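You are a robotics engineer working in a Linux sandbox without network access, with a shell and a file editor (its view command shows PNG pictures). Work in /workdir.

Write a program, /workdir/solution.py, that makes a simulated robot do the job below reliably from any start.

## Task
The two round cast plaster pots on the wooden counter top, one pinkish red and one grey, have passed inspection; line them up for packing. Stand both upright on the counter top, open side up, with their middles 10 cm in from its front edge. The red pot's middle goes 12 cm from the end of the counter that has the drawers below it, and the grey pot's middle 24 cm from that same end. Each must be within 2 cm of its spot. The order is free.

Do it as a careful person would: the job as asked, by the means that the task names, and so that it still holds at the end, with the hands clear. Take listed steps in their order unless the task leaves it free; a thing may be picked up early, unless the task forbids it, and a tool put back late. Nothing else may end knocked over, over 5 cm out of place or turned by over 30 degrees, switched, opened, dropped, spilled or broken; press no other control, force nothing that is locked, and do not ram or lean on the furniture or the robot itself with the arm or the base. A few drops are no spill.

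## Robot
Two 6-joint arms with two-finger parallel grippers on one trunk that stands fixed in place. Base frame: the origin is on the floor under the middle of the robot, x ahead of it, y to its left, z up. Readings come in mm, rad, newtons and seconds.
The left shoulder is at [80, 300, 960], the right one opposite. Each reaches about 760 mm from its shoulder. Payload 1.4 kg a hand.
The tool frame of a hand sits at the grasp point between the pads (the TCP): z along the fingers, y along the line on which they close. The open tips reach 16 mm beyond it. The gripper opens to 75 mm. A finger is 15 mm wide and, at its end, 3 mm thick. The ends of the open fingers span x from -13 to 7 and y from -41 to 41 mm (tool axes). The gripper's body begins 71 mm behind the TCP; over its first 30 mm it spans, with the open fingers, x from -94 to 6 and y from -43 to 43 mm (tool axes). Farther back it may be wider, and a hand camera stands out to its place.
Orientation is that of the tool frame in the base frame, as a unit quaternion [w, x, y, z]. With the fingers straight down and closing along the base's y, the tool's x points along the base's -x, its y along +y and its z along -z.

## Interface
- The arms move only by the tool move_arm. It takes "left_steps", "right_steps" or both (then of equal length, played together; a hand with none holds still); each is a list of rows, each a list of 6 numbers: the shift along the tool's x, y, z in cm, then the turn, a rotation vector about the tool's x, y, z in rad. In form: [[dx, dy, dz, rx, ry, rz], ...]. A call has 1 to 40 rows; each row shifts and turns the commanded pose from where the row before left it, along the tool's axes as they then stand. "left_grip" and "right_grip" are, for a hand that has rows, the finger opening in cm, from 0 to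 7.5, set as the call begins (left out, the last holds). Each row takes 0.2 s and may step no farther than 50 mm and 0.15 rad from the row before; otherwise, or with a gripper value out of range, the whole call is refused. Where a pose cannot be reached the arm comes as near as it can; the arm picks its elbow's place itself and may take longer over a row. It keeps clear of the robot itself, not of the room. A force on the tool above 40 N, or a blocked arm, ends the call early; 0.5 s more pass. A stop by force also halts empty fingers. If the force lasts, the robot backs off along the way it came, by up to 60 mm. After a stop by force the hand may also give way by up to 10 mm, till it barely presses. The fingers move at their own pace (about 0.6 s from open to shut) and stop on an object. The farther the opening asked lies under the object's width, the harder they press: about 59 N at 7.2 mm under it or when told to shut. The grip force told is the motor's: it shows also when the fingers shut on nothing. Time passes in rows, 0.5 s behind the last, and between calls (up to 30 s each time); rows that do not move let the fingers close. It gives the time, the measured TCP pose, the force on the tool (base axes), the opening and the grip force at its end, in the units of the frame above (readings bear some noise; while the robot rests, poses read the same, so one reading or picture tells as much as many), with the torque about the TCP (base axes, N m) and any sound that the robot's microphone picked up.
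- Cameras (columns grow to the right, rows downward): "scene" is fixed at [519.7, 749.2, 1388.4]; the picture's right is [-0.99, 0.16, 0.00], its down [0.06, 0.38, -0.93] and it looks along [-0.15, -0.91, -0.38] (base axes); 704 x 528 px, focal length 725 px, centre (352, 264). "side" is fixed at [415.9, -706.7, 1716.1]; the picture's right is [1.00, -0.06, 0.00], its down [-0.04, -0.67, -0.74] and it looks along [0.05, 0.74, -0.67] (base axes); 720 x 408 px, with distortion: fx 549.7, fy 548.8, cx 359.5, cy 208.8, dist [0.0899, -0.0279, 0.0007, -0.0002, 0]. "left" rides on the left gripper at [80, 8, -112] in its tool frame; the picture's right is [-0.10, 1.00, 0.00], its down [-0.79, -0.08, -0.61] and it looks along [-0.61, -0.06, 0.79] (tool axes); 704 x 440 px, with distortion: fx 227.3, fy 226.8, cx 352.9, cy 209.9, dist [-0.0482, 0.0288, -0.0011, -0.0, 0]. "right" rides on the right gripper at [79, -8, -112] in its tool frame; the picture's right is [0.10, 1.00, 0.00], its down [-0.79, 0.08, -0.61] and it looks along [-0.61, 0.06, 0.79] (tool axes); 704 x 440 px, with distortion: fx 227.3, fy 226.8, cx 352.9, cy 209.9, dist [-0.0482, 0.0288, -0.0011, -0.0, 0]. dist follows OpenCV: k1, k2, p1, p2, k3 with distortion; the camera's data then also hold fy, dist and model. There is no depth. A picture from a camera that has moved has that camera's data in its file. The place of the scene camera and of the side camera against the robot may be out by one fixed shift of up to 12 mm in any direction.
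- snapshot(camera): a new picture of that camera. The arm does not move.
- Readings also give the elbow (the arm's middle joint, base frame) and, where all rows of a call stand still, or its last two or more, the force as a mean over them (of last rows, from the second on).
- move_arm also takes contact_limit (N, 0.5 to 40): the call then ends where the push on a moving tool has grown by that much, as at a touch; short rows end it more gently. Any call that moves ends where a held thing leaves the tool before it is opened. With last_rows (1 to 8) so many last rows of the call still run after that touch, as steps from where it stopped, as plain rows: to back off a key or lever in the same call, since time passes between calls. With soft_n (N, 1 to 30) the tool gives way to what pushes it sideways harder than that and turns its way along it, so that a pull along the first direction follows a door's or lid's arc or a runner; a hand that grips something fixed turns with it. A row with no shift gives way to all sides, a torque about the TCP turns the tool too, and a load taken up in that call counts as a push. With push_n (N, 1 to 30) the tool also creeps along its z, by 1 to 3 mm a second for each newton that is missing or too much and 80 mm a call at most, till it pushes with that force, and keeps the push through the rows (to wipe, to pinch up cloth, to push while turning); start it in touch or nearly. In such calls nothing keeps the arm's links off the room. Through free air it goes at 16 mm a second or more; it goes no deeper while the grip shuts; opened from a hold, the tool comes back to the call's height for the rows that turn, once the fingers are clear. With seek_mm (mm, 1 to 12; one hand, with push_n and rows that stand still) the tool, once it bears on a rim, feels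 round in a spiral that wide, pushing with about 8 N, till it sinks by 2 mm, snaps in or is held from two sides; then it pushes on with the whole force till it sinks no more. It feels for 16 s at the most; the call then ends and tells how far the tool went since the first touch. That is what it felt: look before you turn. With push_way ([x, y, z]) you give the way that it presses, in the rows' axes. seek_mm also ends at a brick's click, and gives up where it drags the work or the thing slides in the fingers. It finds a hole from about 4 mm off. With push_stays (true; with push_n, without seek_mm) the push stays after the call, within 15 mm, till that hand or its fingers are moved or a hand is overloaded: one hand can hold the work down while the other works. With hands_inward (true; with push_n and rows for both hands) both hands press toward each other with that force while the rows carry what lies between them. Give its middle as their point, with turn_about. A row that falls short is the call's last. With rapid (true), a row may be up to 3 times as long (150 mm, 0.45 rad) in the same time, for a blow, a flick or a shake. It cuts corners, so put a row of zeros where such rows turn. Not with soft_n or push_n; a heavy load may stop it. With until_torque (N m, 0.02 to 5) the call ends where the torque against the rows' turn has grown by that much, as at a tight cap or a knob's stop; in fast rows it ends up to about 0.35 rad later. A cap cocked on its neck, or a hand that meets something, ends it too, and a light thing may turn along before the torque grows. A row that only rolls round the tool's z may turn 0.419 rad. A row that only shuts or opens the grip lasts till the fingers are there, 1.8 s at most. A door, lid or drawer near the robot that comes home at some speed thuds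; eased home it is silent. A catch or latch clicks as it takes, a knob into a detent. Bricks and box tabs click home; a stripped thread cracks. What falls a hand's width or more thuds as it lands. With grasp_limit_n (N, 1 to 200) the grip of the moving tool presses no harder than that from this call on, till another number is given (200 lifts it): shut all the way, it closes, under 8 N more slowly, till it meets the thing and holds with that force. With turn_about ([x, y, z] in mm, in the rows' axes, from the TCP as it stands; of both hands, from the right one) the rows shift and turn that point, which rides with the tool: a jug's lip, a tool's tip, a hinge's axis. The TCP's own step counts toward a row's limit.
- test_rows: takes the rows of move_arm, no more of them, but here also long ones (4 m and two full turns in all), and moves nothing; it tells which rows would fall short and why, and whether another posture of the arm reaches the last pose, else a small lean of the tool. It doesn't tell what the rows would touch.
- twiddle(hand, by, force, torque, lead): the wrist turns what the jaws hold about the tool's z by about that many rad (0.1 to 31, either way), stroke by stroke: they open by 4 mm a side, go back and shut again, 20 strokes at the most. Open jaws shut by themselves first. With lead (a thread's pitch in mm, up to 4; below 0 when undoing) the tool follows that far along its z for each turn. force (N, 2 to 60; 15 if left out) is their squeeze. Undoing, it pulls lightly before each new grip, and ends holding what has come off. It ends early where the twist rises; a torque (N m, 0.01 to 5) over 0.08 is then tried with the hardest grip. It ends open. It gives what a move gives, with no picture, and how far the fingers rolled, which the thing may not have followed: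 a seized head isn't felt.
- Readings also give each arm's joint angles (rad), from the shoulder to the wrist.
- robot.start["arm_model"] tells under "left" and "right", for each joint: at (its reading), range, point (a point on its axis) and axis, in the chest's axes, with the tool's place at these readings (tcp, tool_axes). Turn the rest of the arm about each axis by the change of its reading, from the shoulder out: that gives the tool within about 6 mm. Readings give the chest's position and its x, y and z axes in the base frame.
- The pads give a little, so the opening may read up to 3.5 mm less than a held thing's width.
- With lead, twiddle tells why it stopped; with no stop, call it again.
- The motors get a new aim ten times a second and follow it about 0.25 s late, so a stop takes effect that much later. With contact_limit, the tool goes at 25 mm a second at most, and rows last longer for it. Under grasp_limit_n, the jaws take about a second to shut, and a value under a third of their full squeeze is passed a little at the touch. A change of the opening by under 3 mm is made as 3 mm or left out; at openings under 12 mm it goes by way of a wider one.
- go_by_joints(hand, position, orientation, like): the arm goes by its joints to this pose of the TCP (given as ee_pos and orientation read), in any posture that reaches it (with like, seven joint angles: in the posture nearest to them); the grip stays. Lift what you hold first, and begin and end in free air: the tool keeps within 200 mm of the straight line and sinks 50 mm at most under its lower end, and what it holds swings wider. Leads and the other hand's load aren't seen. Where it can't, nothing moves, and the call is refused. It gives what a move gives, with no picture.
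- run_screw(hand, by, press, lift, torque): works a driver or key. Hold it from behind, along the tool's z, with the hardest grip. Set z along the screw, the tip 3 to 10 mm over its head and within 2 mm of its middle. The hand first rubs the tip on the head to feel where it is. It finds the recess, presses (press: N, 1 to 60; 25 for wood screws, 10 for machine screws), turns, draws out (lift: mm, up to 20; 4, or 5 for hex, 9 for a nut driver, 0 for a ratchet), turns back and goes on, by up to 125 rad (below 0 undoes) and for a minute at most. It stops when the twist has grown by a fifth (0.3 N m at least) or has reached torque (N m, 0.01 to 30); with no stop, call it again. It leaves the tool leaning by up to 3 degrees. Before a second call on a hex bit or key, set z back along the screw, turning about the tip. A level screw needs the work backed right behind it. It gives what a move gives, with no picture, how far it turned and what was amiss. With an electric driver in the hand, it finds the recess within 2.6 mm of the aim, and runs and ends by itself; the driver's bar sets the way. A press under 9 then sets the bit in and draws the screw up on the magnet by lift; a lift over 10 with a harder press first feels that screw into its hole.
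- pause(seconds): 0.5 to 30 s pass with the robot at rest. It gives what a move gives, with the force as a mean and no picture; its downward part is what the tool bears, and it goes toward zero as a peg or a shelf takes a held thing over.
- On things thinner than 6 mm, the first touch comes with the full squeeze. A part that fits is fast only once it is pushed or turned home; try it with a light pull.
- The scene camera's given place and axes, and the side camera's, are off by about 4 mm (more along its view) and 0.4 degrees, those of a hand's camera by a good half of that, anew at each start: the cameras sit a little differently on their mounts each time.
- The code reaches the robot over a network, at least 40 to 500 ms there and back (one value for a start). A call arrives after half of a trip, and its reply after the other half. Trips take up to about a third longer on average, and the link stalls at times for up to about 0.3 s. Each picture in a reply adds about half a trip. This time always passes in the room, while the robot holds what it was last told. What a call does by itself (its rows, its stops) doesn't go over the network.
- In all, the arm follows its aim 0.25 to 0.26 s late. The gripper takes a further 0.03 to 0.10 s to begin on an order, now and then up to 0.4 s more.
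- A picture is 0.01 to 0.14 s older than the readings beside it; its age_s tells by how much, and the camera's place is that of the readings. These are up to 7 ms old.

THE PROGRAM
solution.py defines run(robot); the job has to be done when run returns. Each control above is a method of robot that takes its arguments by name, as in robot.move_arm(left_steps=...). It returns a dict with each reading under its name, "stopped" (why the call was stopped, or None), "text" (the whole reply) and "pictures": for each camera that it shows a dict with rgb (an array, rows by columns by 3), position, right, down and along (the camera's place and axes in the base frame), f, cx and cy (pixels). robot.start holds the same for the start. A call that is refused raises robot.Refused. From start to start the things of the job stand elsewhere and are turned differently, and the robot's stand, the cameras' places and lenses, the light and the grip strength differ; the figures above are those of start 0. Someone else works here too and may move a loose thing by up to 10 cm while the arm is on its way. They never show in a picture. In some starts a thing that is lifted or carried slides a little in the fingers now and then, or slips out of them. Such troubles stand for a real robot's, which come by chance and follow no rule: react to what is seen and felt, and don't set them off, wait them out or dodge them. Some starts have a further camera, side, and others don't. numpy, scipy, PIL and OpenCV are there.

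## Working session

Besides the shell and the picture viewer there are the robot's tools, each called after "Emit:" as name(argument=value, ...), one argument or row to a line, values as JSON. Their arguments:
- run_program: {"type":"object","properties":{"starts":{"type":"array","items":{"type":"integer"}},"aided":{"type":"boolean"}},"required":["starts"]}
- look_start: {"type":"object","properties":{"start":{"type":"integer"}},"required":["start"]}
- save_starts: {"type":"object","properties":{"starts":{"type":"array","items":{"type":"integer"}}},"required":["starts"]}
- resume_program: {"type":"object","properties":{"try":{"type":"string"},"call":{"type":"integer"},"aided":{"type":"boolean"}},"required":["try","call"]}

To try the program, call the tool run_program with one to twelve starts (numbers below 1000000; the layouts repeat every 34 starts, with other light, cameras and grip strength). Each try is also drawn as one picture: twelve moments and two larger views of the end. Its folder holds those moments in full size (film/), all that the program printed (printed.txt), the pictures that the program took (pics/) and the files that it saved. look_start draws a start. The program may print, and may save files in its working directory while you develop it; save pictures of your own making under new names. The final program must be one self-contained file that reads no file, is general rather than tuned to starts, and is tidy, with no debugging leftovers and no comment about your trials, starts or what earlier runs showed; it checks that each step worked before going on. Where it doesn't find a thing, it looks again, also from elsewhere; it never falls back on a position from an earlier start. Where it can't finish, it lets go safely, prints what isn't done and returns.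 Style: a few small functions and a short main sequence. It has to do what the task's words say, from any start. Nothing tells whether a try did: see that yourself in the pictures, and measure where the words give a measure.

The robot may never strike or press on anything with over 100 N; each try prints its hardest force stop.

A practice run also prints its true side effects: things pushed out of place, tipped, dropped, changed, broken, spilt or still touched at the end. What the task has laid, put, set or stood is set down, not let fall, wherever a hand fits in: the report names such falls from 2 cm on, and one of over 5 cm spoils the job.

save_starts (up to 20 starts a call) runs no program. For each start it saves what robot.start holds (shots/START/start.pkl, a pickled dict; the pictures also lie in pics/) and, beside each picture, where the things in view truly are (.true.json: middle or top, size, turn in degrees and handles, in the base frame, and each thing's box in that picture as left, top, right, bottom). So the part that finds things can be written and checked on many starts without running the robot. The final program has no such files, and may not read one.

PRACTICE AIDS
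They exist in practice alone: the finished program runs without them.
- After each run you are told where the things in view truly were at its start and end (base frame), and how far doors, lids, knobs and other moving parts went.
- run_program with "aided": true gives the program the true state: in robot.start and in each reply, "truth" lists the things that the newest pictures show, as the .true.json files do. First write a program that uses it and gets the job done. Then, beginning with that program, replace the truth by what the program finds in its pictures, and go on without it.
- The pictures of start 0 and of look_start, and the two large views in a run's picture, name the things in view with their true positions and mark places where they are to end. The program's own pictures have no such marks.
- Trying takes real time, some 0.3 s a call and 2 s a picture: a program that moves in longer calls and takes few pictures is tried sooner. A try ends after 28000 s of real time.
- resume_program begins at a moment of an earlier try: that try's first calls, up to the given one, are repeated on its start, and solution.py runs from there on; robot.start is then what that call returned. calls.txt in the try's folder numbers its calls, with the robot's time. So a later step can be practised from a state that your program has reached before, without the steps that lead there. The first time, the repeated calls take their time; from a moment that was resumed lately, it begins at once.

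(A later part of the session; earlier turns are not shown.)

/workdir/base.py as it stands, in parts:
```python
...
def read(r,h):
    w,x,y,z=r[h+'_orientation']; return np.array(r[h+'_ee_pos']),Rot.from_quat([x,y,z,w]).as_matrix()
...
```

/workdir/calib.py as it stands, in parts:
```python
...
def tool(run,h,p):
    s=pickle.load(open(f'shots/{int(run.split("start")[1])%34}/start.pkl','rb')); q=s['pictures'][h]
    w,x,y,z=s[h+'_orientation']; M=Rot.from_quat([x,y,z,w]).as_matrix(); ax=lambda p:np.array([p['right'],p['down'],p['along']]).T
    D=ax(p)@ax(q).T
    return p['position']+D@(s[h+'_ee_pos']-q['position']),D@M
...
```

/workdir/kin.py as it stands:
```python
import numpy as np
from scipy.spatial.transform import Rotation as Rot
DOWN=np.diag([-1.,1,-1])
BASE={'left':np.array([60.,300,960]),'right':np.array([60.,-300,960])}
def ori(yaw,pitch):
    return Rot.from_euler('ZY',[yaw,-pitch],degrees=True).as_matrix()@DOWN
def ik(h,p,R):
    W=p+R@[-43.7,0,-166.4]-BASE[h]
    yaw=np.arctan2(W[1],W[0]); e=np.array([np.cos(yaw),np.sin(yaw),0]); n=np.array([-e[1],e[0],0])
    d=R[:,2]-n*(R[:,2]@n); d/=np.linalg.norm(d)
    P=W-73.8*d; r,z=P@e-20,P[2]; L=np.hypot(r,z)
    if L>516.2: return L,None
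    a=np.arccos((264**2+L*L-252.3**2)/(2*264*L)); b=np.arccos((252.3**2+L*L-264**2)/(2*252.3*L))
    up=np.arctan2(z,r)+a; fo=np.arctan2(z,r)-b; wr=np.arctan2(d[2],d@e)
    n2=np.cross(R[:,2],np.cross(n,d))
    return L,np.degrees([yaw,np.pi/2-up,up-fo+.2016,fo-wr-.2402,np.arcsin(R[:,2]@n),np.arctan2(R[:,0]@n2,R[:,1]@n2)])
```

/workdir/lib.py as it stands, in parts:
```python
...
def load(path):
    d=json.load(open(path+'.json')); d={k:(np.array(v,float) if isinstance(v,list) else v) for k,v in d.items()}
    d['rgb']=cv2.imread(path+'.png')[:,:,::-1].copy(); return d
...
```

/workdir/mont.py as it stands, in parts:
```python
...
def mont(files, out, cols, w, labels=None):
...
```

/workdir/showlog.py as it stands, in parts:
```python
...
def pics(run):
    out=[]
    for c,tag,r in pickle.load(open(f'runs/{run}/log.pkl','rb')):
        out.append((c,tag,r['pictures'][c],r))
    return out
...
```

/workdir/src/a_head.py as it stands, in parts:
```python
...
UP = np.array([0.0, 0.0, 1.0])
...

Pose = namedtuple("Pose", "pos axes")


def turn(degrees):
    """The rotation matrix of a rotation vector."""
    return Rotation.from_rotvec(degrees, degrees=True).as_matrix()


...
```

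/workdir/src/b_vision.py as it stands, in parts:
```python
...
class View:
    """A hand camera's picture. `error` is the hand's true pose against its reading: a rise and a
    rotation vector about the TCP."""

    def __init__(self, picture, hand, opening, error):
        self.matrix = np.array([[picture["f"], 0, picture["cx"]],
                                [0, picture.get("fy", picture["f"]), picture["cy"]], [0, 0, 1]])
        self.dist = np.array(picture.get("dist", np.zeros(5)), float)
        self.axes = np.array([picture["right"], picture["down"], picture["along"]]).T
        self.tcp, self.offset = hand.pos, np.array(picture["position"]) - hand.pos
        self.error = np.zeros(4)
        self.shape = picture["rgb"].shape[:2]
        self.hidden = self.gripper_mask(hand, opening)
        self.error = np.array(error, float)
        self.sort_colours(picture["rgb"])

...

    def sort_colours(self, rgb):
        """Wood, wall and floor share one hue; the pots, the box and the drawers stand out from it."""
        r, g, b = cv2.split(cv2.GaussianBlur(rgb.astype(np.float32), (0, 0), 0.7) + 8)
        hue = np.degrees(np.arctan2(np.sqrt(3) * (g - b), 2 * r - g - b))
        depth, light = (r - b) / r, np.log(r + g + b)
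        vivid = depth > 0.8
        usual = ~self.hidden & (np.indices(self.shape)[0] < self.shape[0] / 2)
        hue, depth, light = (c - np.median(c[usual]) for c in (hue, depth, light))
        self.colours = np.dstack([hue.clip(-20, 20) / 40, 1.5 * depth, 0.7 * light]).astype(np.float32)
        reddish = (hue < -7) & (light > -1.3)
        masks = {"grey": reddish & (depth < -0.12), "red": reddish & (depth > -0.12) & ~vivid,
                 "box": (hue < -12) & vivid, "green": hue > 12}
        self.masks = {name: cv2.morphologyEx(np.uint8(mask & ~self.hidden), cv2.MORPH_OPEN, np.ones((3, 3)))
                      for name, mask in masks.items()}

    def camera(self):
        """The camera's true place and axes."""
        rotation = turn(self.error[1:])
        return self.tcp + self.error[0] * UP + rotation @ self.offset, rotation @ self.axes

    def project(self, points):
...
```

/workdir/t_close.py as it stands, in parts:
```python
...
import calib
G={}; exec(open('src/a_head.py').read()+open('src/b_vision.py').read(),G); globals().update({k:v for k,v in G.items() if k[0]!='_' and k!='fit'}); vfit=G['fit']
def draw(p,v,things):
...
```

Emit:
run_program(
  starts=[1,10],
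)

```text
start 1: the program ran to its end; ended at 139 s after 100 calls; force stops 0; side effects: none; picture: runs/005_start1/film.png
truly, at the start (base frame, mm): candle pot middle [601.0, 75.0, 937.0], turned -176.0 degrees; candle pot middle [446.0, -35.0, 937.0], turned -52.0 degrees; box lid middle [490.0, -350.0, 1007.0], turned -82.0 degrees; gift box middle [490.0, -350.0, 958.0], turned -82.0 degrees; left hot plate heat dial middle [443.0, -735.0, 953.0], turned to 210.0 degrees (shut 210.0, open 0.0); saucepan middle [523.0, -688.0, 1062.0], turned 145.0 degrees
truly, at the end (base frame, mm): candle pot middle [601.0, 75.0, 937.0], turned -176.0 degrees; candle pot middle [446.0, -35.0, 937.0], turned -52.0 degrees; box lid middle [490.0, -350.0, 1007.0], turned -82.0 degrees; gift box middle [490.0, -350.0, 958.0], turned -82.0 degrees; left hot plate heat dial middle [443.0, -735.0, 953.0], turned to 210.0 degrees (shut 210.0, open 0.0); saucepan middle [523.0, -688.0, 1062.0], turned 145.0 degrees; top stock counter drawer middle [577.0, -29.0, 778.0], slid to 0.0 (shut 0.0, open 475.0); double wall unit light button middle [685.0, 200.0, 1406.0], slid to -0.0 (shut 0.0, open 2.0)
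truly, parts that move: left hot plate heat dial turns from 210 (shut) to 0 (open) degrees: 210 at the start, 210 to 210 on the way, 210 at the end; double wall unit light button slides from 0 (shut) to 2 (open) mm: -0 at the start, -0 to -0 on the way, -0 at the end; top stock counter drawer slides from 0 (shut) to 475 (open) mm: 0 at the start, 0 to 0 on the way, 0 at the end

start 10: the program ran to its end; ended at 175 s after 100 calls; force stops 2, the hardest at 40 N; side effects: none; picture: runs/005_start10/film.png
truly, at the start (base frame, mm): candle pot middle [739.0, 115.0, 937.0], turned -59.0 degrees; candle pot middle [432.0, -124.0, 937.0], turned -90.0 degrees; box lid middle [490.0, -300.0, 1007.0], turned -82.0 degrees; gift box middle [490.0, -300.0, 958.0], turned -82.0 degrees; left hot plate heat dial middle [443.0, -685.0, 953.0], turned to 210.0 degrees (shut 210.0, open 0.0); saucepan middle [523.0, -638.0, 1062.0], turned 145.0 degrees
truly, at the end (base frame, mm): candle pot middle [739.0, 115.0, 937.0], turned -59.0 degrees; candle pot middle [432.0, -124.0, 937.0], turned -90.0 degrees; box lid middle [490.0, -300.0, 1007.0], turned -82.0 degrees; gift box middle [490.0, -300.0, 958.0], turned -82.0 degrees; left hot plate heat dial middle [443.0, -685.0, 953.0], turned to 210.0 degrees (shut 210.0, open 0.0); top stock counter drawer middle [577.0, 21.0, 778.0], slid to 0.0 (shut 0.0, open 475.0); saucepan middle [523.0, -638.0, 1062.0], turned 145.0 degrees
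truly, parts that move: left hot plate heat dial turns from 210 (shut) to 0 (open) degrees: 210 at the start, 210 to 210 on the way, 210 at the end; top stock counter drawer slides from 0 (shut) to 475 (open) mm: 0 at the start, 0 to 0 on the way, 0 at the end; second stock counter drawer slides from 0 (shut) to 475 (open) mm: 0 at the start, 0 to 0 on the way, 0 at the end
```

```bash
cd /workdir; python3 - <<'E'
from lib import *
for run in ('005_start1','005_start10'):
    L=pickle.load(open(f'runs/{run}/log.pkl','rb')); print(run)
    for i,l in enumerate(L):
        if l[6] or l[7]: print('stop',i,l[0],l[2],l[4],l[6],l[7])
    for b in (2,51):
        print('arrive',L[b][2]-L[b][0])
        for k,ax in enumerate((2,1,0)):
            seg=L[b+1+16*k:b+17+16*k]; p0=L[b][0]
            print(' cmd',np.round([s[0][ax]-p0[ax] for s in seg]).astype(int)); print(' got',np.round([s[2][ax]-p0[ax] for s in seg]).astype(int),'ax',ax)
            if ax==2: print('  Fz',np.round([s[4][2] for s in seg]).astype(int)); print('  dx',np.round([s[2][0]-p0[0] for s in seg]).astype(int))
            if ax==0: print('  dz',np.round([s[2][2]-p0[2] for s in seg]).astype(int))
E
```

```text
005_start1
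stop 6 [ 715.  300. 1065.] [ 713.1  300.3 1064. ] [-1.8, 0.3, 0.1] None True
arrive [-1.  -0.2  5. ]
 cmd [  5  10  15  20  15  10   5   0  -5 -10 -15 -20 -15 -10  -5   0]
 got [ 10  15  19  19  -2  -5 -10 -14 -20 -24 -30 -35 -32 -18  -5   0] ax 2
  Fz [-4  0  1  0  1  2  2  2  2  2  2  2 -2 -3 -2  1]
  dx [-1  0 -2 -2 -1 -1 -2 -1 -2 -1 -2 -2 -2 -2 -2 -2]
 cmd [  5  10  15  20  15  10   5   0  -5 -10 -15 -20 -15 -10  -5   0]
 got [  3   9  13  19  16  11   7   1  -3  -9 -13 -18 -15 -12  -7  -1] ax 1
 cmd [ -2  -5  -8 -10  -8  -5  -2   0   2   5   8  10   8   5   2   0]
 got [ -3  -6  -8 -11 -10  -8  -5  -3   0   2   5   8   7   3   1  -1] ax 0
  dz [-14 -16 -14 -14 -11  -1   1   1   0   2   0   1 -15 -16 -15 -15]
arrive [ 1.  -0.7 -7.4]
 cmd [  5  10  15  20  15  10   5   0  -5 -10 -15 -20 -15 -10  -5   0]
 got [ -5   3  10  15  13   5  -2  -7 -13 -18 -22 -27 -27 -22 -16 -10] ax 2
  Fz [-2 -3 -2 -5  3  2  2  3  1 -1  2  2 -2 -3 -2 -3]
  dx [-2 -2 -2 -3 -2 -3 -2 -1 -2 -2 -1  0 -2 -2 -2 -3]
 cmd [  5  10  15  20  15  10   5   0  -5 -10 -15 -20 -15 -10  -5   0]
 got [  4   9  15  20  16  12   6   1  -4 -10 -14 -20 -16 -10  -5   0] ax 1
 cmd [ -2  -5  -8 -10  -8  -5  -2   0   2   5   8  10   8   5   2   0]
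 got [ -2  -4  -8 -10 -10 -10  -6  -3   0   2   5   7   7   5   3   0] ax 0
  dz [-6 -7 -8 -8 -8 -7 -6 -4 -4 -4 -4 -4 -4 -6 -6 -8]
005_start10
stop 3 [ 715.  300. 1050.] [ 708.   303.1 1011.3] [7.8, 0.9, 1.1] stopped in row 4 (left hand): the force on the tool passed its limit at 40 N (the readings are from after the stop); the commanded pose is now the measured one False
stop 5 [ 715.  300. 1060.] [ 703.2  303.3 1002. ] [14.1, 0.9, 2.8] stopped in row 2 (left hand): the force on the tool passed its limit at 40 N (the readings are from after the stop); the commanded pose is now the measured one False
arrive [-1.3  2.4  1.1]
 cmd [  5  10  15  20  15  10   5   0  -5 -10 -15 -20 -15 -10  -5   0]
 got [-34 -25 -43 -21 -41 -44 -48 -54 -58 -63 -68 -74 -62 -49 -39 -38] ax 2
  Fz [  1 -16   3  -3   2   3   2   3   2   2   2   0  -2  -2  -2  -4]
  dx [ -7 -10 -12 -12 -12 -13 -13 -14 -14 -15 -16 -17 -15 -15 -15 -14]
 cmd [  5  10  15  20  15  10   5   0  -5 -10 -15 -20 -15 -10  -5   0]
 got [  5  11  15  21  18  15   9   5   1  -5 -10 -15 -13  -9  -5   1] ax 1
 cmd [ -2  -5  -8 -10  -8  -5  -2   0   2   5   8  10   8   5   2   0]
 got [-16 -19 -22 -24 -22 -20 -17 -15 -11  -9  -6  -4  -7  -8 -11 -13] ax 0
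  dz [-54 -52 -52 -52 -44 -36 -35 -36 -37 -37 -37 -38 -58 -54 -55 -53]
arrive [ -9.6   0.7 -20.6]
 cmd [  5  10  15  20  15  10   5   0  -5 -10 -15 -20 -15 -10  -5   0]
 got [-18 -11  -3   4  -2  -8 -15 -21 -26 -30 -34 -40 -36 -31 -24 -18] ax 2
  Fz [-2 -2 -2 -3  2  3  2  3  1  1  2  2 -3 -2 -1 -3]
  dx [-12 -12 -12 -12 -12 -12 -12 -12 -13 -13 -13 -13 -13 -13 -13 -13]
 cmd [  5  10  15  20  15  10   5   0  -5 -10 -15 -20 -15 -10  -5   0]
 got [  5  12  16  21  19  14   8   2  -2  -8 -12 -18 -15  -9  -4   1] ax 1
 cmd [ -2  -5  -8 -10  -8  -5  -2   0   2   5   8  10   8   5   2   0]
 got [-13 -16 -19 -21 -21 -20 -17 -13 -11  -8  -6  -4  -4  -4  -8 -10] ax 0
  dz [-17 -20 -20 -20 -20 -18 -16 -16 -17 -17 -17 -17 -17 -18 -21 -21]
```

```bash
cd /workdir; head -12 runs/005_start10/calls.txt | cut -c1-300; ls runs/005_start10 runs/005_start10/film; python3 - <<'E'
from lib import *
from kin import *
for run in ('005_start10',):
    L=pickle.load(open(f'runs/{run}/log.pkl','rb')); print(run)
    for l in L[1:10]: print(l[0],l[2],l[4],l[5],ik('left',l[0],l[1]),ik('left',l[2],l[3])[1])
E
```

```text
1 1.6 s move_arm
2 4.9 s move_arm
3 12.0 s move_arm
4 14.0 s move_arm
5 15.7 s move_arm
6 17.0 s move_arm
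7 18.7 s move_arm
8 20.4 s move_arm
9 22.1 s move_arm
10 23.8 s move_arm
11 25.6 s move_arm
12 27.3 s move_arm
runs/005_start10:
calls.txt
film
film.png
log.pkl
pics
printed.txt
solution.py

runs/005_start10/film:
00_0s.png
01_19s.png
02_34s.png
03_44s.png
04_60s.png
05_71s.png
06_89s.png
07_101s.png
08_122s.png
09_135s.png
10_161s.png
11_175s.png
005_start10
[ 310.  300. 1130.] [ 309.6  301.5 1129.5] [2.2, 0.2, 2.1] 4.9 (np.float64(412.21041305781534), array([  0.  , -17.96,  85.62,  75.13,   0.  ,   0.  ])) [  0.24 -17.57  85.25  75.67   0.12   0.16]
[ 715.  300. 1045.] [ 713.7  302.4 1046.1] [-12.9, 0.7, -4.4] 12.0 (np.float64(510.3640065665451), array([ 0.  , 53.07, 28.95, 35.77,  0.  ,  0.  ])) [ 0.2  52.72 29.27 35.89  0.04 -0.04]
[ 715.  300. 1050.] [ 708.   303.1 1011.3] [7.8, 0.9, 1.1] 14.0 (np.float64(512.7629786754405), array([ 0.  , 54.52, 24.98, 38.29,  0.  ,  0.  ])) [ 0.31 55.14 29.09 38.95 -0.15 -0.02]
[ 715.  300. 1055.] [ 704.6  303.1 1020.3] [-34.7, 0.3, -16.5] 15.7 (np.float64(515.1993064839704), array([ 0.  , 56.94, 19.04, 41.81,  0.  ,  0.  ])) [ 0.32 53.95 29.42 39.5  -0.15 -0.02]
[ 715.  300. 1060.] [ 703.2  303.3 1002. ] [14.1, 0.9, 2.8] 17.0 (np.float64(517.6724625697391), None) [ 0.34 55.8  28.55 40.97 -0.17 -0.  ]
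[ 715.  300. 1065.] [ 702.8  303.2 1024. ] [-8.6, 0.7, -2.6] 18.7 (np.float64(520.1819216432572), None) [ 0.33 54.   28.32 40.7  -0.16 -0.01]
[ 715.  300. 1060.] [ 702.8  303.  1003.6] [11.7, -0.1, 2.2] 20.4 (np.float64(517.6724625697391), None) [ 0.31 55.15 29.59 40.33 -0.14 -0.02]
[ 715.  300. 1055.] [ 701.9  303.  1001.1] [9.9, 0.0, 2.9] 22.1 (np.float64(515.1993064839704), array([ 0.  , 56.94, 19.04, 41.81,  0.  ,  0.  ])) [ 0.3  53.54 33.37 37.9  -0.09 -0.13]
[ 715.  300. 1050.] [702.2 303.  997.3] [10.0, 0.3, 2.4] 23.8 (np.float64(512.7629786754405), array([ 0.  , 54.52, 24.98, 38.29,  0.  ,  0.  ])) [ 0.31 52.68 36.04 35.84 -0.14 -0.02]
```

View /workdir/runs/005_start10/film.png

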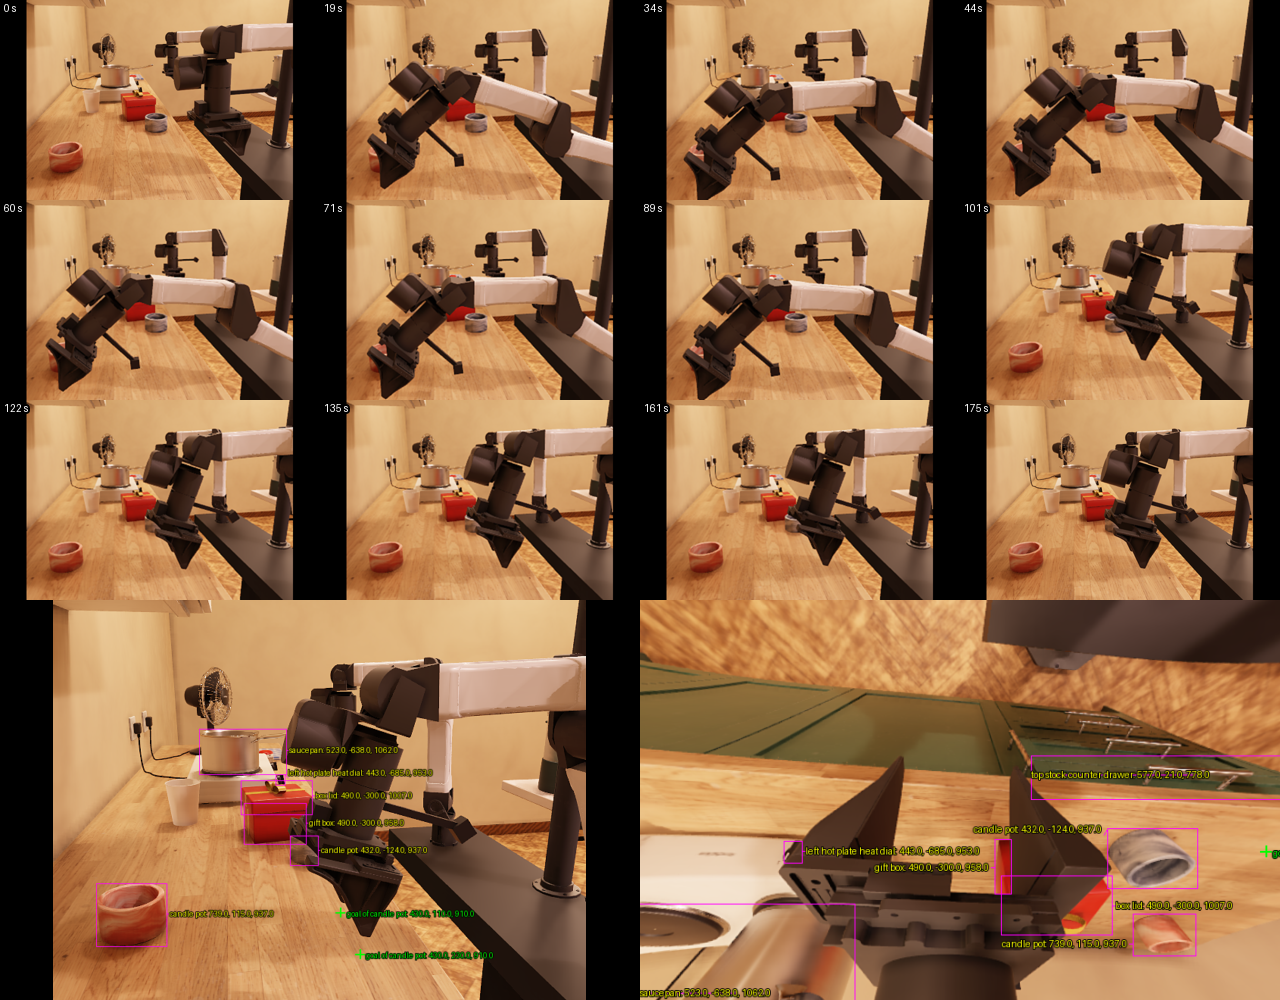

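```bash
cd /workdir; python3 -c "import scipy,numpy,cv2;print(scipy.__version__,numpy.__version__,cv2.__version__)"; nproc
python3 - <<'E'
s=open('src/b_vision.py').read()
a=s.index("    def sort_colours"); b=s.index("    def camera(self)")
s=s[:a]+'''    def sort_colours(self, rgb):
        """Wood, wall and floor share one hue; the pots and the box are pinker, the drawers greener."""
        r, g, b = cv2.split(np.log(cv2.GaussianBlur(rgb.astype(np.float32), (0, 0), 0.8) + 8))
        usual = ~self.hidden & (np.indices(self.shape)[0] < self.shape[0] / 2)
        pink, warm, light = (c - np.median(c[usual]) for c in (r + b - 2 * g, r - b, r + g + b))
        self.colours = np.dstack([1.3 * pink.clip(-0.4, 0.4), 0.7 * warm, 0.23 * light])
        pot = (pink > 0.13) & (pink < 0.75) & (light > -4.5) & ~self.hidden
        redder = cv2.GaussianBlur(pot * (warm + 0.2 * pink + 0.2), (0, 0), 3) > 0
        masks = {"red": pot & redder, "grey": pot & ~redder, "box": pink > 0.75, "green": pink < -0.2}
        self.masks = {name: cv2.morphologyEx(np.uint8(mask & ~self.hidden), cv2.MORPH_OPEN, np.ones((3, 3)))
                      for name, mask in masks.items()}

'''+s[b:]
open('src/b_vision.py','w').write(s)
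E
cat > t_mask.py <<'E'
from t_close import *
ims=[];lab=[]
for run in sys.argv[1:]:
    for c,tag,p,r in pics(run):
        if c not in('left','right') or tag[:2] not in('su','lo','pr'): continue
        v=View(p,Pose(*tool(run,c,p)),75,np.zeros(4)); im=p['rgb'][:,:,::-1].copy()
        for k,col in dict(red=(255,0,255),grey=(255,255,0),box=(255,0,0),green=(0,255,0)).items(): im[v.masks[k]>0]=col
        ims.append(im[:280]); lab.append(run[9:]+c[0]+tag)
mont(ims,'m/o.png',5,400,lab)
E
python3 t_mask.py 004_start0 004_start3 004_start4 004_start6 004_start10 004_start16 004_start32
```

```text
1.16.1 2.3.5 4.12.0
2
```

View /workdir/m/o.png

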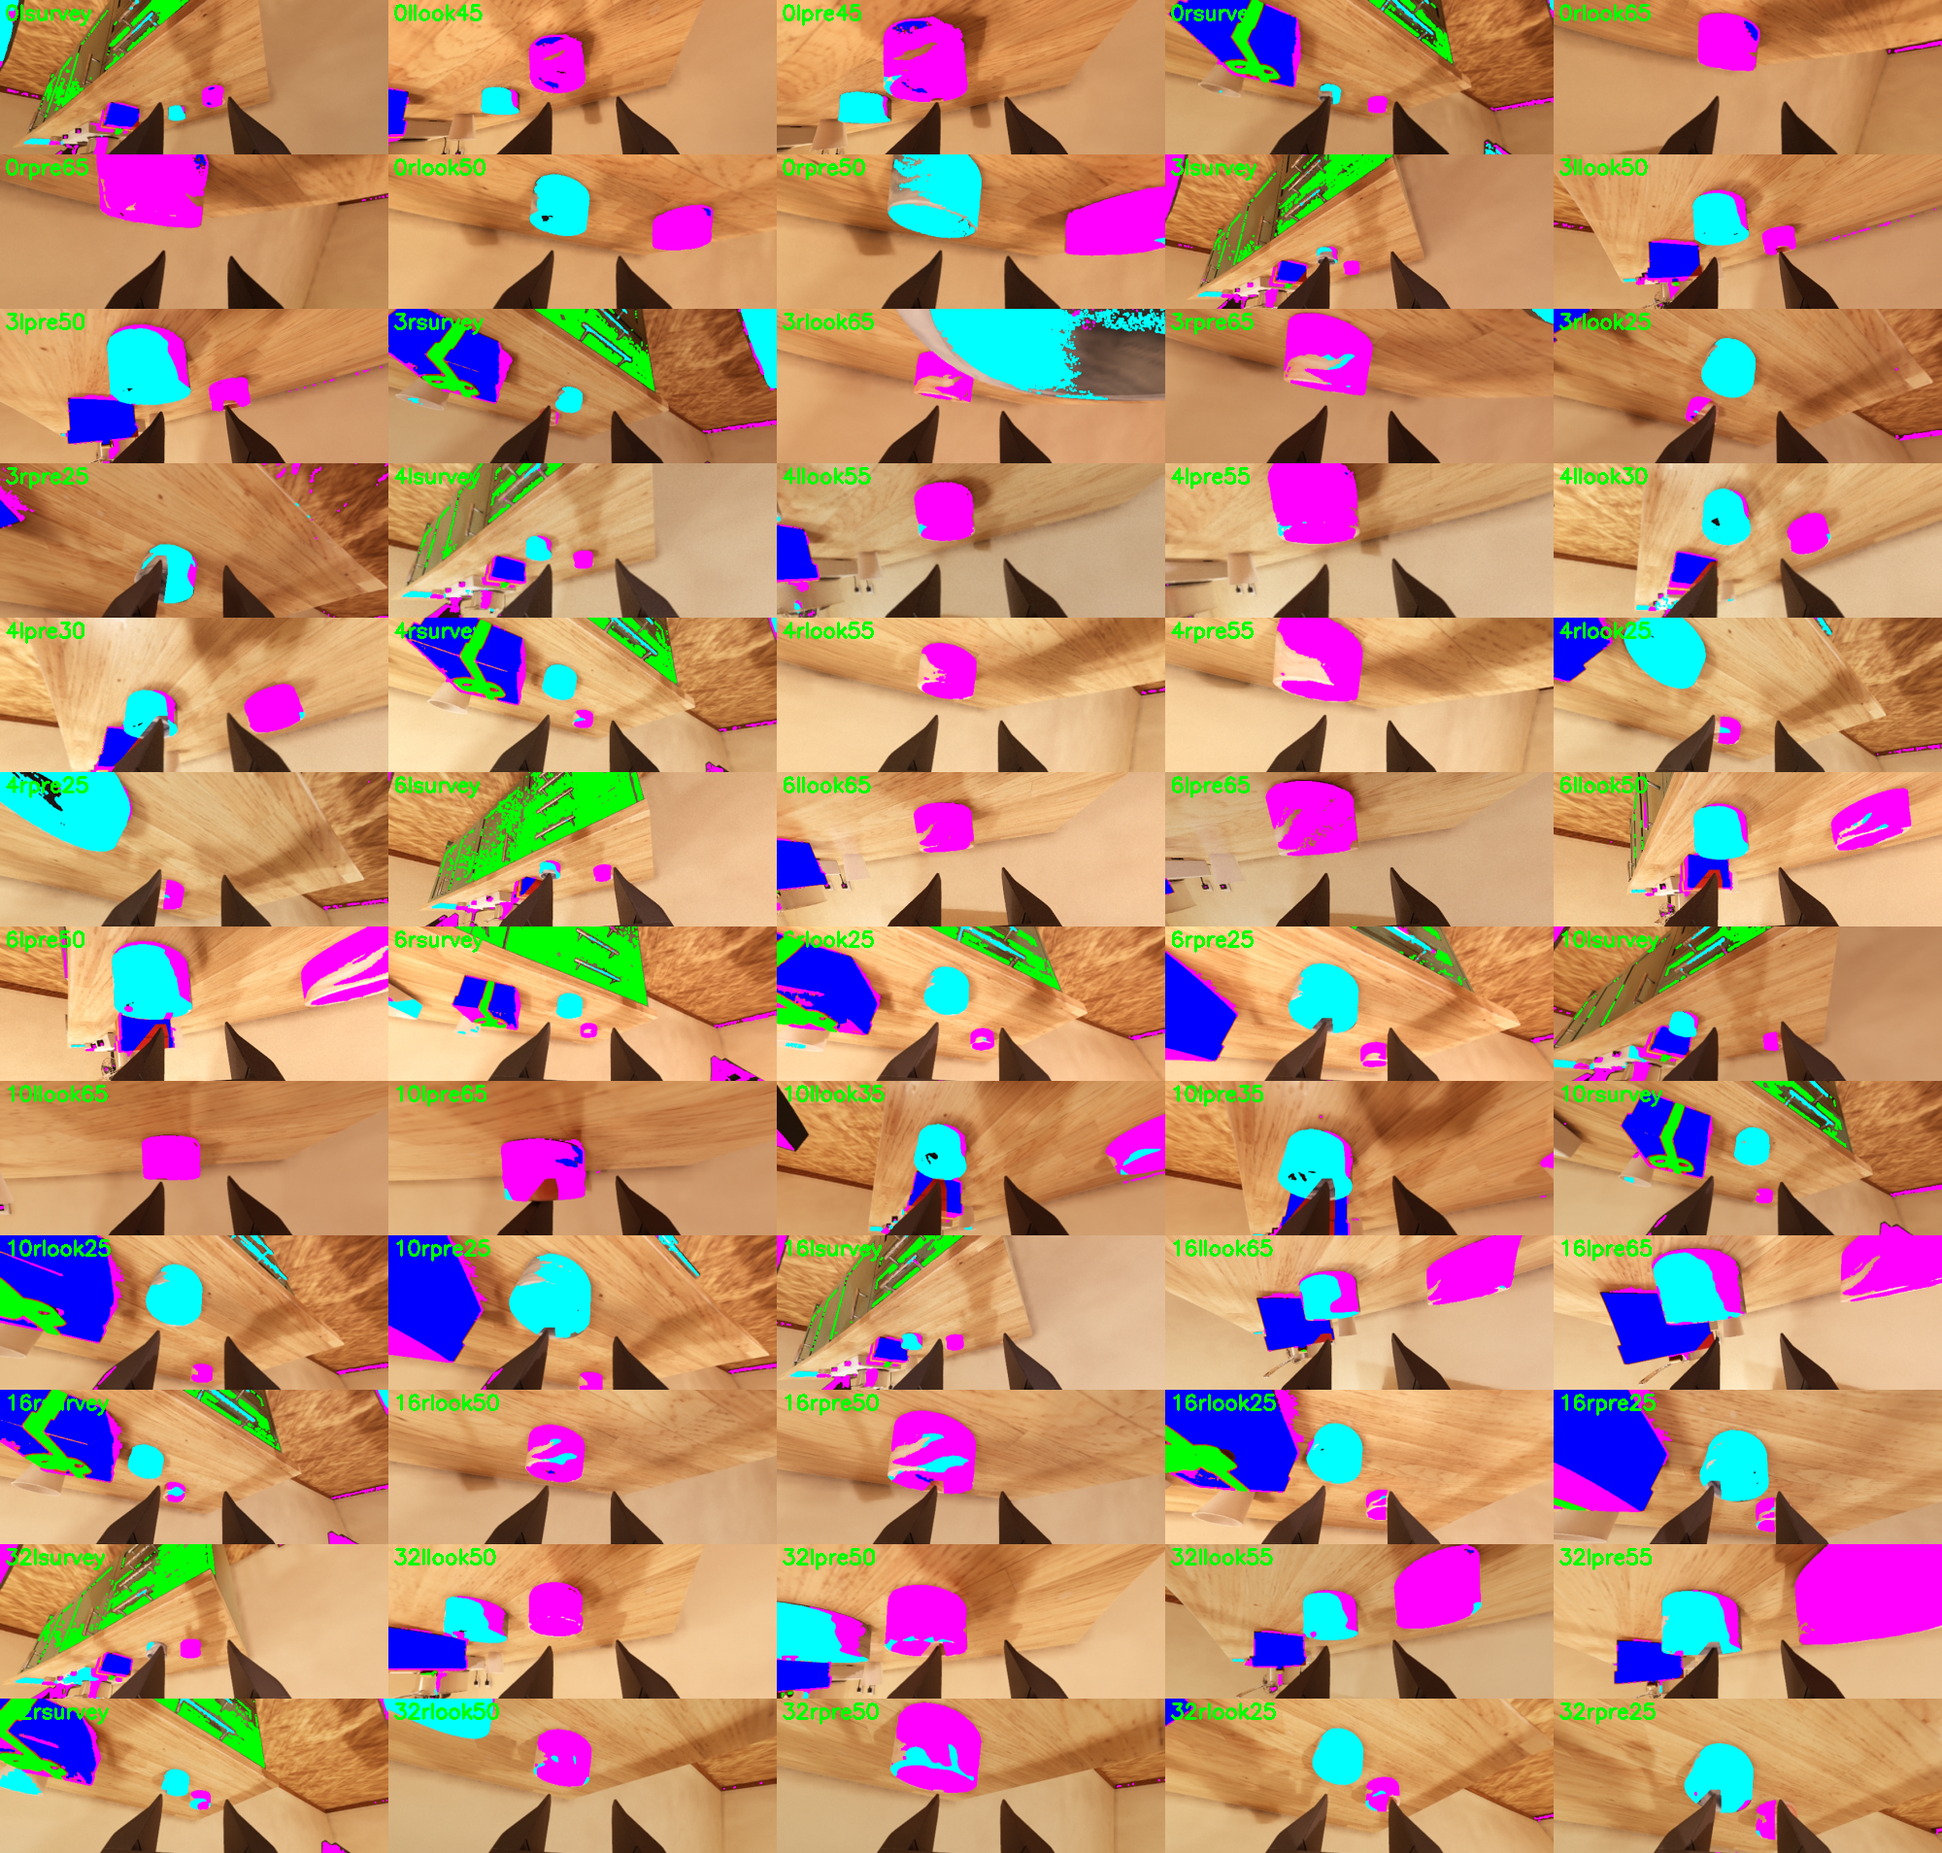

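```bash
cd /workdir; cat > src/c_arm.py <<'E'


# ---------------------------------------------------------------- moving

def attitude(heading, pitch):
    """Tool axes with level jaws, the fingers raised by `pitch` from straight down toward `heading`."""
    angles = np.stack(np.broadcast_arrays(heading, 90 - pitch), axis=-1)
    axes = Rotation.from_euler("ZY", angles.reshape(-1, 2), degrees=True).as_matrix() @ AHEAD
    return axes.reshape(*angles.shape[:-1], 3, 3)


def joint_angles(base, pose):
    """The joint angles for tool poses, and the span from the shoulder to the wrist that they need."""
    x, y, z = np.moveaxis(pose.pos + pose.axes @ WRIST - base, -1, 0)
    yaw, (upper, fore, wrist) = np.arctan2(y, x), LINKS
    across = np.einsum("...i,...ij->j...", np.stack([-np.sin(yaw), np.cos(yaw), 0 * yaw], -1), pose.axes)
    fingers = np.moveaxis(pose.axes[..., 2], -1, 0)
    dip = np.arctan2(-fingers[2], fingers[0] * np.cos(yaw) + fingers[1] * np.sin(yaw))
    out, up = np.hypot(x, y) - SHOULDER - wrist * np.cos(dip), z + wrist * np.sin(dip)
    span = np.hypot(out, up)
    elbow = np.arccos((np.minimum(span, SPAN) ** 2 - upper ** 2 - fore ** 2) / (2 * upper * fore))
    shoulder = np.arctan2(up, out) + np.arctan2(fore * np.sin(elbow), upper + fore * np.cos(elbow))
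    angles = [yaw, shoulder, elbow, shoulder - elbow + dip, np.arcsin(across[2]), np.arctan2(*across[:2])]
    return np.degrees(np.stack(angles, -1)), span


def tool_poses(base, angles):
    """The tool poses for rows of joint angles."""
    yaw, shoulder, elbow, bend, swing, roll = np.radians(angles).T
    slopes = np.array([shoulder, shoulder - elbow, shoulder - elbow - bend])
    out, up = SHOULDER + LINKS @ np.cos(slopes), LINKS @ np.sin(slopes)
    hand = Rotation.from_rotvec(np.outer(yaw, UP)) * Rotation.from_euler("YZX", np.c_[-slopes[2], swing, roll])
    axes = hand.as_matrix() @ AHEAD
    return Pose(base + np.c_[out * np.cos(yaw), out * np.sin(yaw), up] - axes @ WRIST, axes)


def steps(start, poses):
    """The rows of move_arm that lead through these poses."""
    before = np.concatenate([[start.axes], poses.axes[:-1]]).transpose(0, 2, 1)
    shifts = before @ np.diff(np.vstack([start.pos, poses.pos]), axis=0)[..., None]
    return np.c_[shifts[..., 0] / 10, Rotation.from_matrix(before @ poses.axes).as_rotvec()].tolist()


class Arm:
    """One arm. It learns how far each joint lags behind its aim, and from the pictures how far the
    hand is from its reading: `droop` per mm of reach and `twist`, a rotation vector in tool axes."""

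    def __init__(self, robot, name):
        self.robot, self.name, self.side = robot, name, 1 if name == "left" else -1
        self.base = np.array(robot.start["chest position"]) + BASE * [1, self.side, 1]
        self.droop, self.twist, self.sag, self.friction = 0.0, np.zeros(3), np.zeros(6), np.zeros(6)
        self.read(robot.start)
        self.aim = self.pose

    def read(self, reply):
        axes = Rotation.from_quat(np.roll(reply[self.name + "_orientation"], -1)).as_matrix()
        self.pose = Pose(np.array(reply[self.name + "_ee_pos"]), axes)
        self.opening = reply[self.name + "_grip_width"]

    def reach(self, pos):
        return np.linalg.norm((pos - self.base)[..., :2], axis=-1)

    def reading(self, pose):
        """What the arm reads when the hand is truly at this pose."""
        return Pose(pose.pos + self.droop * self.reach(pose.pos)[..., None] * UP, pose.axes @ turn(-self.twist))

    def hand(self):
        """The hand's true pose."""
        pos, axes = self.pose
        return Pose(pos - self.droop * self.reach(pos) * UP, axes @ turn(self.twist))

    def send(self, rows, opening):
        """Play rows and let the arm settle. False if it was stopped."""
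        grip = {} if opening is None else {self.name + "_grip": opening / 10}
        reply = self.robot.move_arm(**{self.name + "_steps": rows + [[0] * 6] * 2}, **grip)
        self.read(reply)
        if reply["stopped"] or "out of reach" in reply["text"]:
            self.aim = self.pose
        return not reply["stopped"]

    def path(self, goal, count):
        """Joint angles along the straight way to a reading, eased in and out."""
        shares = np.sin(np.linspace(0, np.pi / 2, count + 1))[:, None] ** 2
        pos, axes = self.pose
        spin = Rotation.from_matrix(goal.axes @ axes.T).as_rotvec(degrees=True)
        return joint_angles(self.base, Pose(pos + shares * (goal.pos - pos), turn(shares * spin) @ axes))[0]

    def move(self, target, pace=1.0, opening=None, touching=False):
        """Go straight to a true pose. False if the arm was stopped."""
        goal = self.reading(target)
        travel = np.abs(np.diff(self.path(goal, 12), axis=0)).max(1).sum()
        count = max(travel / 3, np.linalg.norm(goal.pos - self.pose.pos) / 22) / pace
        angles = self.path(goal, min(38, int(count) + 2))
        way = np.sign(np.diff(angles, axis=0).round(6))
        aims = (angles[1:] + self.sag + self.friction * way).clip(*JOINT_RANGE)
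        poses = tool_poses(self.base, aims)
        rows, self.aim = steps(self.aim, poses), Pose(poses.pos[-1], poses.axes[-1])
        went = self.send(rows, opening)
        if went and not touching:
            surprise = aims[-1] - joint_angles(self.base, self.pose)[0] - self.sag - self.friction * way[-1]
            self.sag = (self.sag + surprise / 2).clip(-3, 3)
            self.friction = (self.friction + surprise / 2 * way[-1]).clip(0, 1.3)
        return went

    def settle(self, target, within, pace=0.5):
        """Move till the readings are this close to the target. False if the arm was stopped."""
        for _ in range(4):
            if not self.move(target, pace):
                return False
            if np.linalg.norm(self.hand().pos - target.pos) < within:
                break
        return True

    def stand(self, inward, reach, height, pitch):
        """Hold the shut hand in front of the counter, turned toward the robot's middle by `inward`."""
        heading = -self.side * inward
        pos = self.base * [1, 1, 0] + turn(heading * UP) @ [reach, 0, height]
        return self.move(Pose(pos, attitude(heading, pitch)), opening=SHUT)

    def look(self):
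        picture = self.robot.snapshot(camera=self.name)["pictures"][self.name]
        return View(picture, self.pose, self.opening, np.r_[-self.droop * self.reach(self.pose.pos), self.twist])

    def trust(self, view):
        self.droop, self.twist = -view.error[0] / self.reach(self.pose.pos), view.error[1:]
E
python3 - <<'E'
s=open('/workdir/src/a_head.py').read()
s=s.replace('''
Pose = namedtuple''','''BASE, SHOULDER = np.array([60.0, 300.0, 0.0]), 20.0  # the left arm's first axis; the shoulder from it
LINKS = np.array([264.0, 252.3, 73.8])   # upper arm, forearm, wrist
WRIST = np.array([-43.7, 0.0, -166.4])   # in the tool frame
AHEAD = np.array([[0.0, 0, 1], [0, 1, 0], [-1, 0, 0]])  # tool axes with the fingers level
SPAN = 507.0                             # a straighter arm shakes
JOINT_RANGE = np.array([[-140, -20, 19, -70, -85, -110], [140, 170, 158, 101, 85, 110]])
SHUT, OPEN = 14.0, 50.0
Pose = namedtuple''')
open('/workdir/src/a_head.py','w').write(s)
s=open('/workdir/src/b_vision.py').read()
s=s.replace('''        self.axes = np.array([picture["right"], picture["down"], picture["along"]]).T
        self.tcp, self.offset = hand.pos, np.array(picture["position"]) - hand.pos
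''','''        axes = np.array([picture["right"], picture["down"], picture["along"]]).T
        self.hand, self.mount = hand, Pose((picture["position"] - hand.pos) @ hand.axes, hand.axes.T @ axes)
''').replace('''        rotation = turn(self.error[1:])
        return self.tcp + self.error[0] * UP + rotation @ self.offset, rotation @ self.axes
''','''        axes = self.hand.axes @ turn(self.error[1:])
        return self.hand.pos + self.error[0] * UP + axes @ self.mount.pos, axes @ self.mount.axes
''').replace("rotation vector about the TCP","rotation vector in tool axes")
open('/workdir/src/b_vision.py','w').write(s)
E
cat > dev.py <<'E'


# ---- development harness
import pickle, traceback
np.set_printoptions(suppress=True, precision=1, linewidth=200)
LOG=[]
def note(*a): LOG.append(('note',' '.join(str(x) for x in a)))
_move=Arm.move; _look=Arm.look
def _m(self,target,*a,**k):
    before=self.hand(); ok=_move(self,target,*a,**k)
    LOG.append(('move',self.name,tuple(target),tuple(before),tuple(self.hand()),tuple(self.pose),self.sag.copy(),self.friction.copy(),a,k)); return ok
def _l(self):
    v=_look(self); LOG.append(['look',self.name,self.robot.last,tuple(self.pose),self.opening,v.error.copy()]); return v
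Arm.move=_m; Arm.look=_l
class Spy:
    def __init__(s,r): s.r=r; s.start=r.start; s.Refused=r.Refused; s.n=0
    def move_arm(s,**k):
        r=s.r.move_arm(**k); s.n+=1
        LOG.append(('call',s.n,{a:(b if 'steps' not in a else len(b)) for a,b in k.items()},{a:b for a,b in r.items() if a not in('pictures',)})); return r
    def snapshot(s,**k):
        r=s.r.snapshot(**k); s.n+=1; s.last=dict(pic=r['pictures'][k['camera']],truth=r.get('truth'),n=s.n); return r
_run=run
def run(robot):
    try: _run(Spy(robot))
    finally: pickle.dump(LOG,open('log.pkl','wb'))
E
cat > p4.py <<'E'
def run(robot):
    arms=[Arm(robot,'left'),Arm(robot,'right')]
    for a in arms:
        a.move(Pose(np.r_[a.pose.pos[:2]-[10,0],max(a.pose.pos[2],995)],a.pose.axes))
        a.stand(-25,220,1120,35)
    for a in arms:
        for v in ((8,240,1115,28),(35,260,1140,35)):
            a.stand(*v); a.look()
        a.stand(-25,220,1120,35)
E
cat src/a_head.py src/b_vision.py src/c_arm.py p4.py dev.py > solution.py
python3 - <<'E'
import sys; sys.path.insert(0,'/workdir')
exec(open('/workdir/solution.py').read())
import kin
B=np.array([60,300,960.]); R=attitude(-30,50); p=np.array([600,50,970.])
print(R-kin.ori(-30,50)); q,L=joint_angles(B,Pose(p,R)); print(q,L,kin.ik('left',p,R)); P=tool_poses(B,q[None]); print(P.pos,abs(P.axes-R).max())
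E
```

```text
[[-0.  0.  0.]
 [ 0.  0. -0.]
 [-0. -0. -0.]]
[-23.8  50.6  52.   38.8  -4.7   4. ] 464.13801622989905 (np.float64(464.138016229899), array([-23.8,  39.4,  63.5,  25. ,  -4.7,   4. ]))
[[600.  50. 970.]] 1.1102230246251565e-16
```

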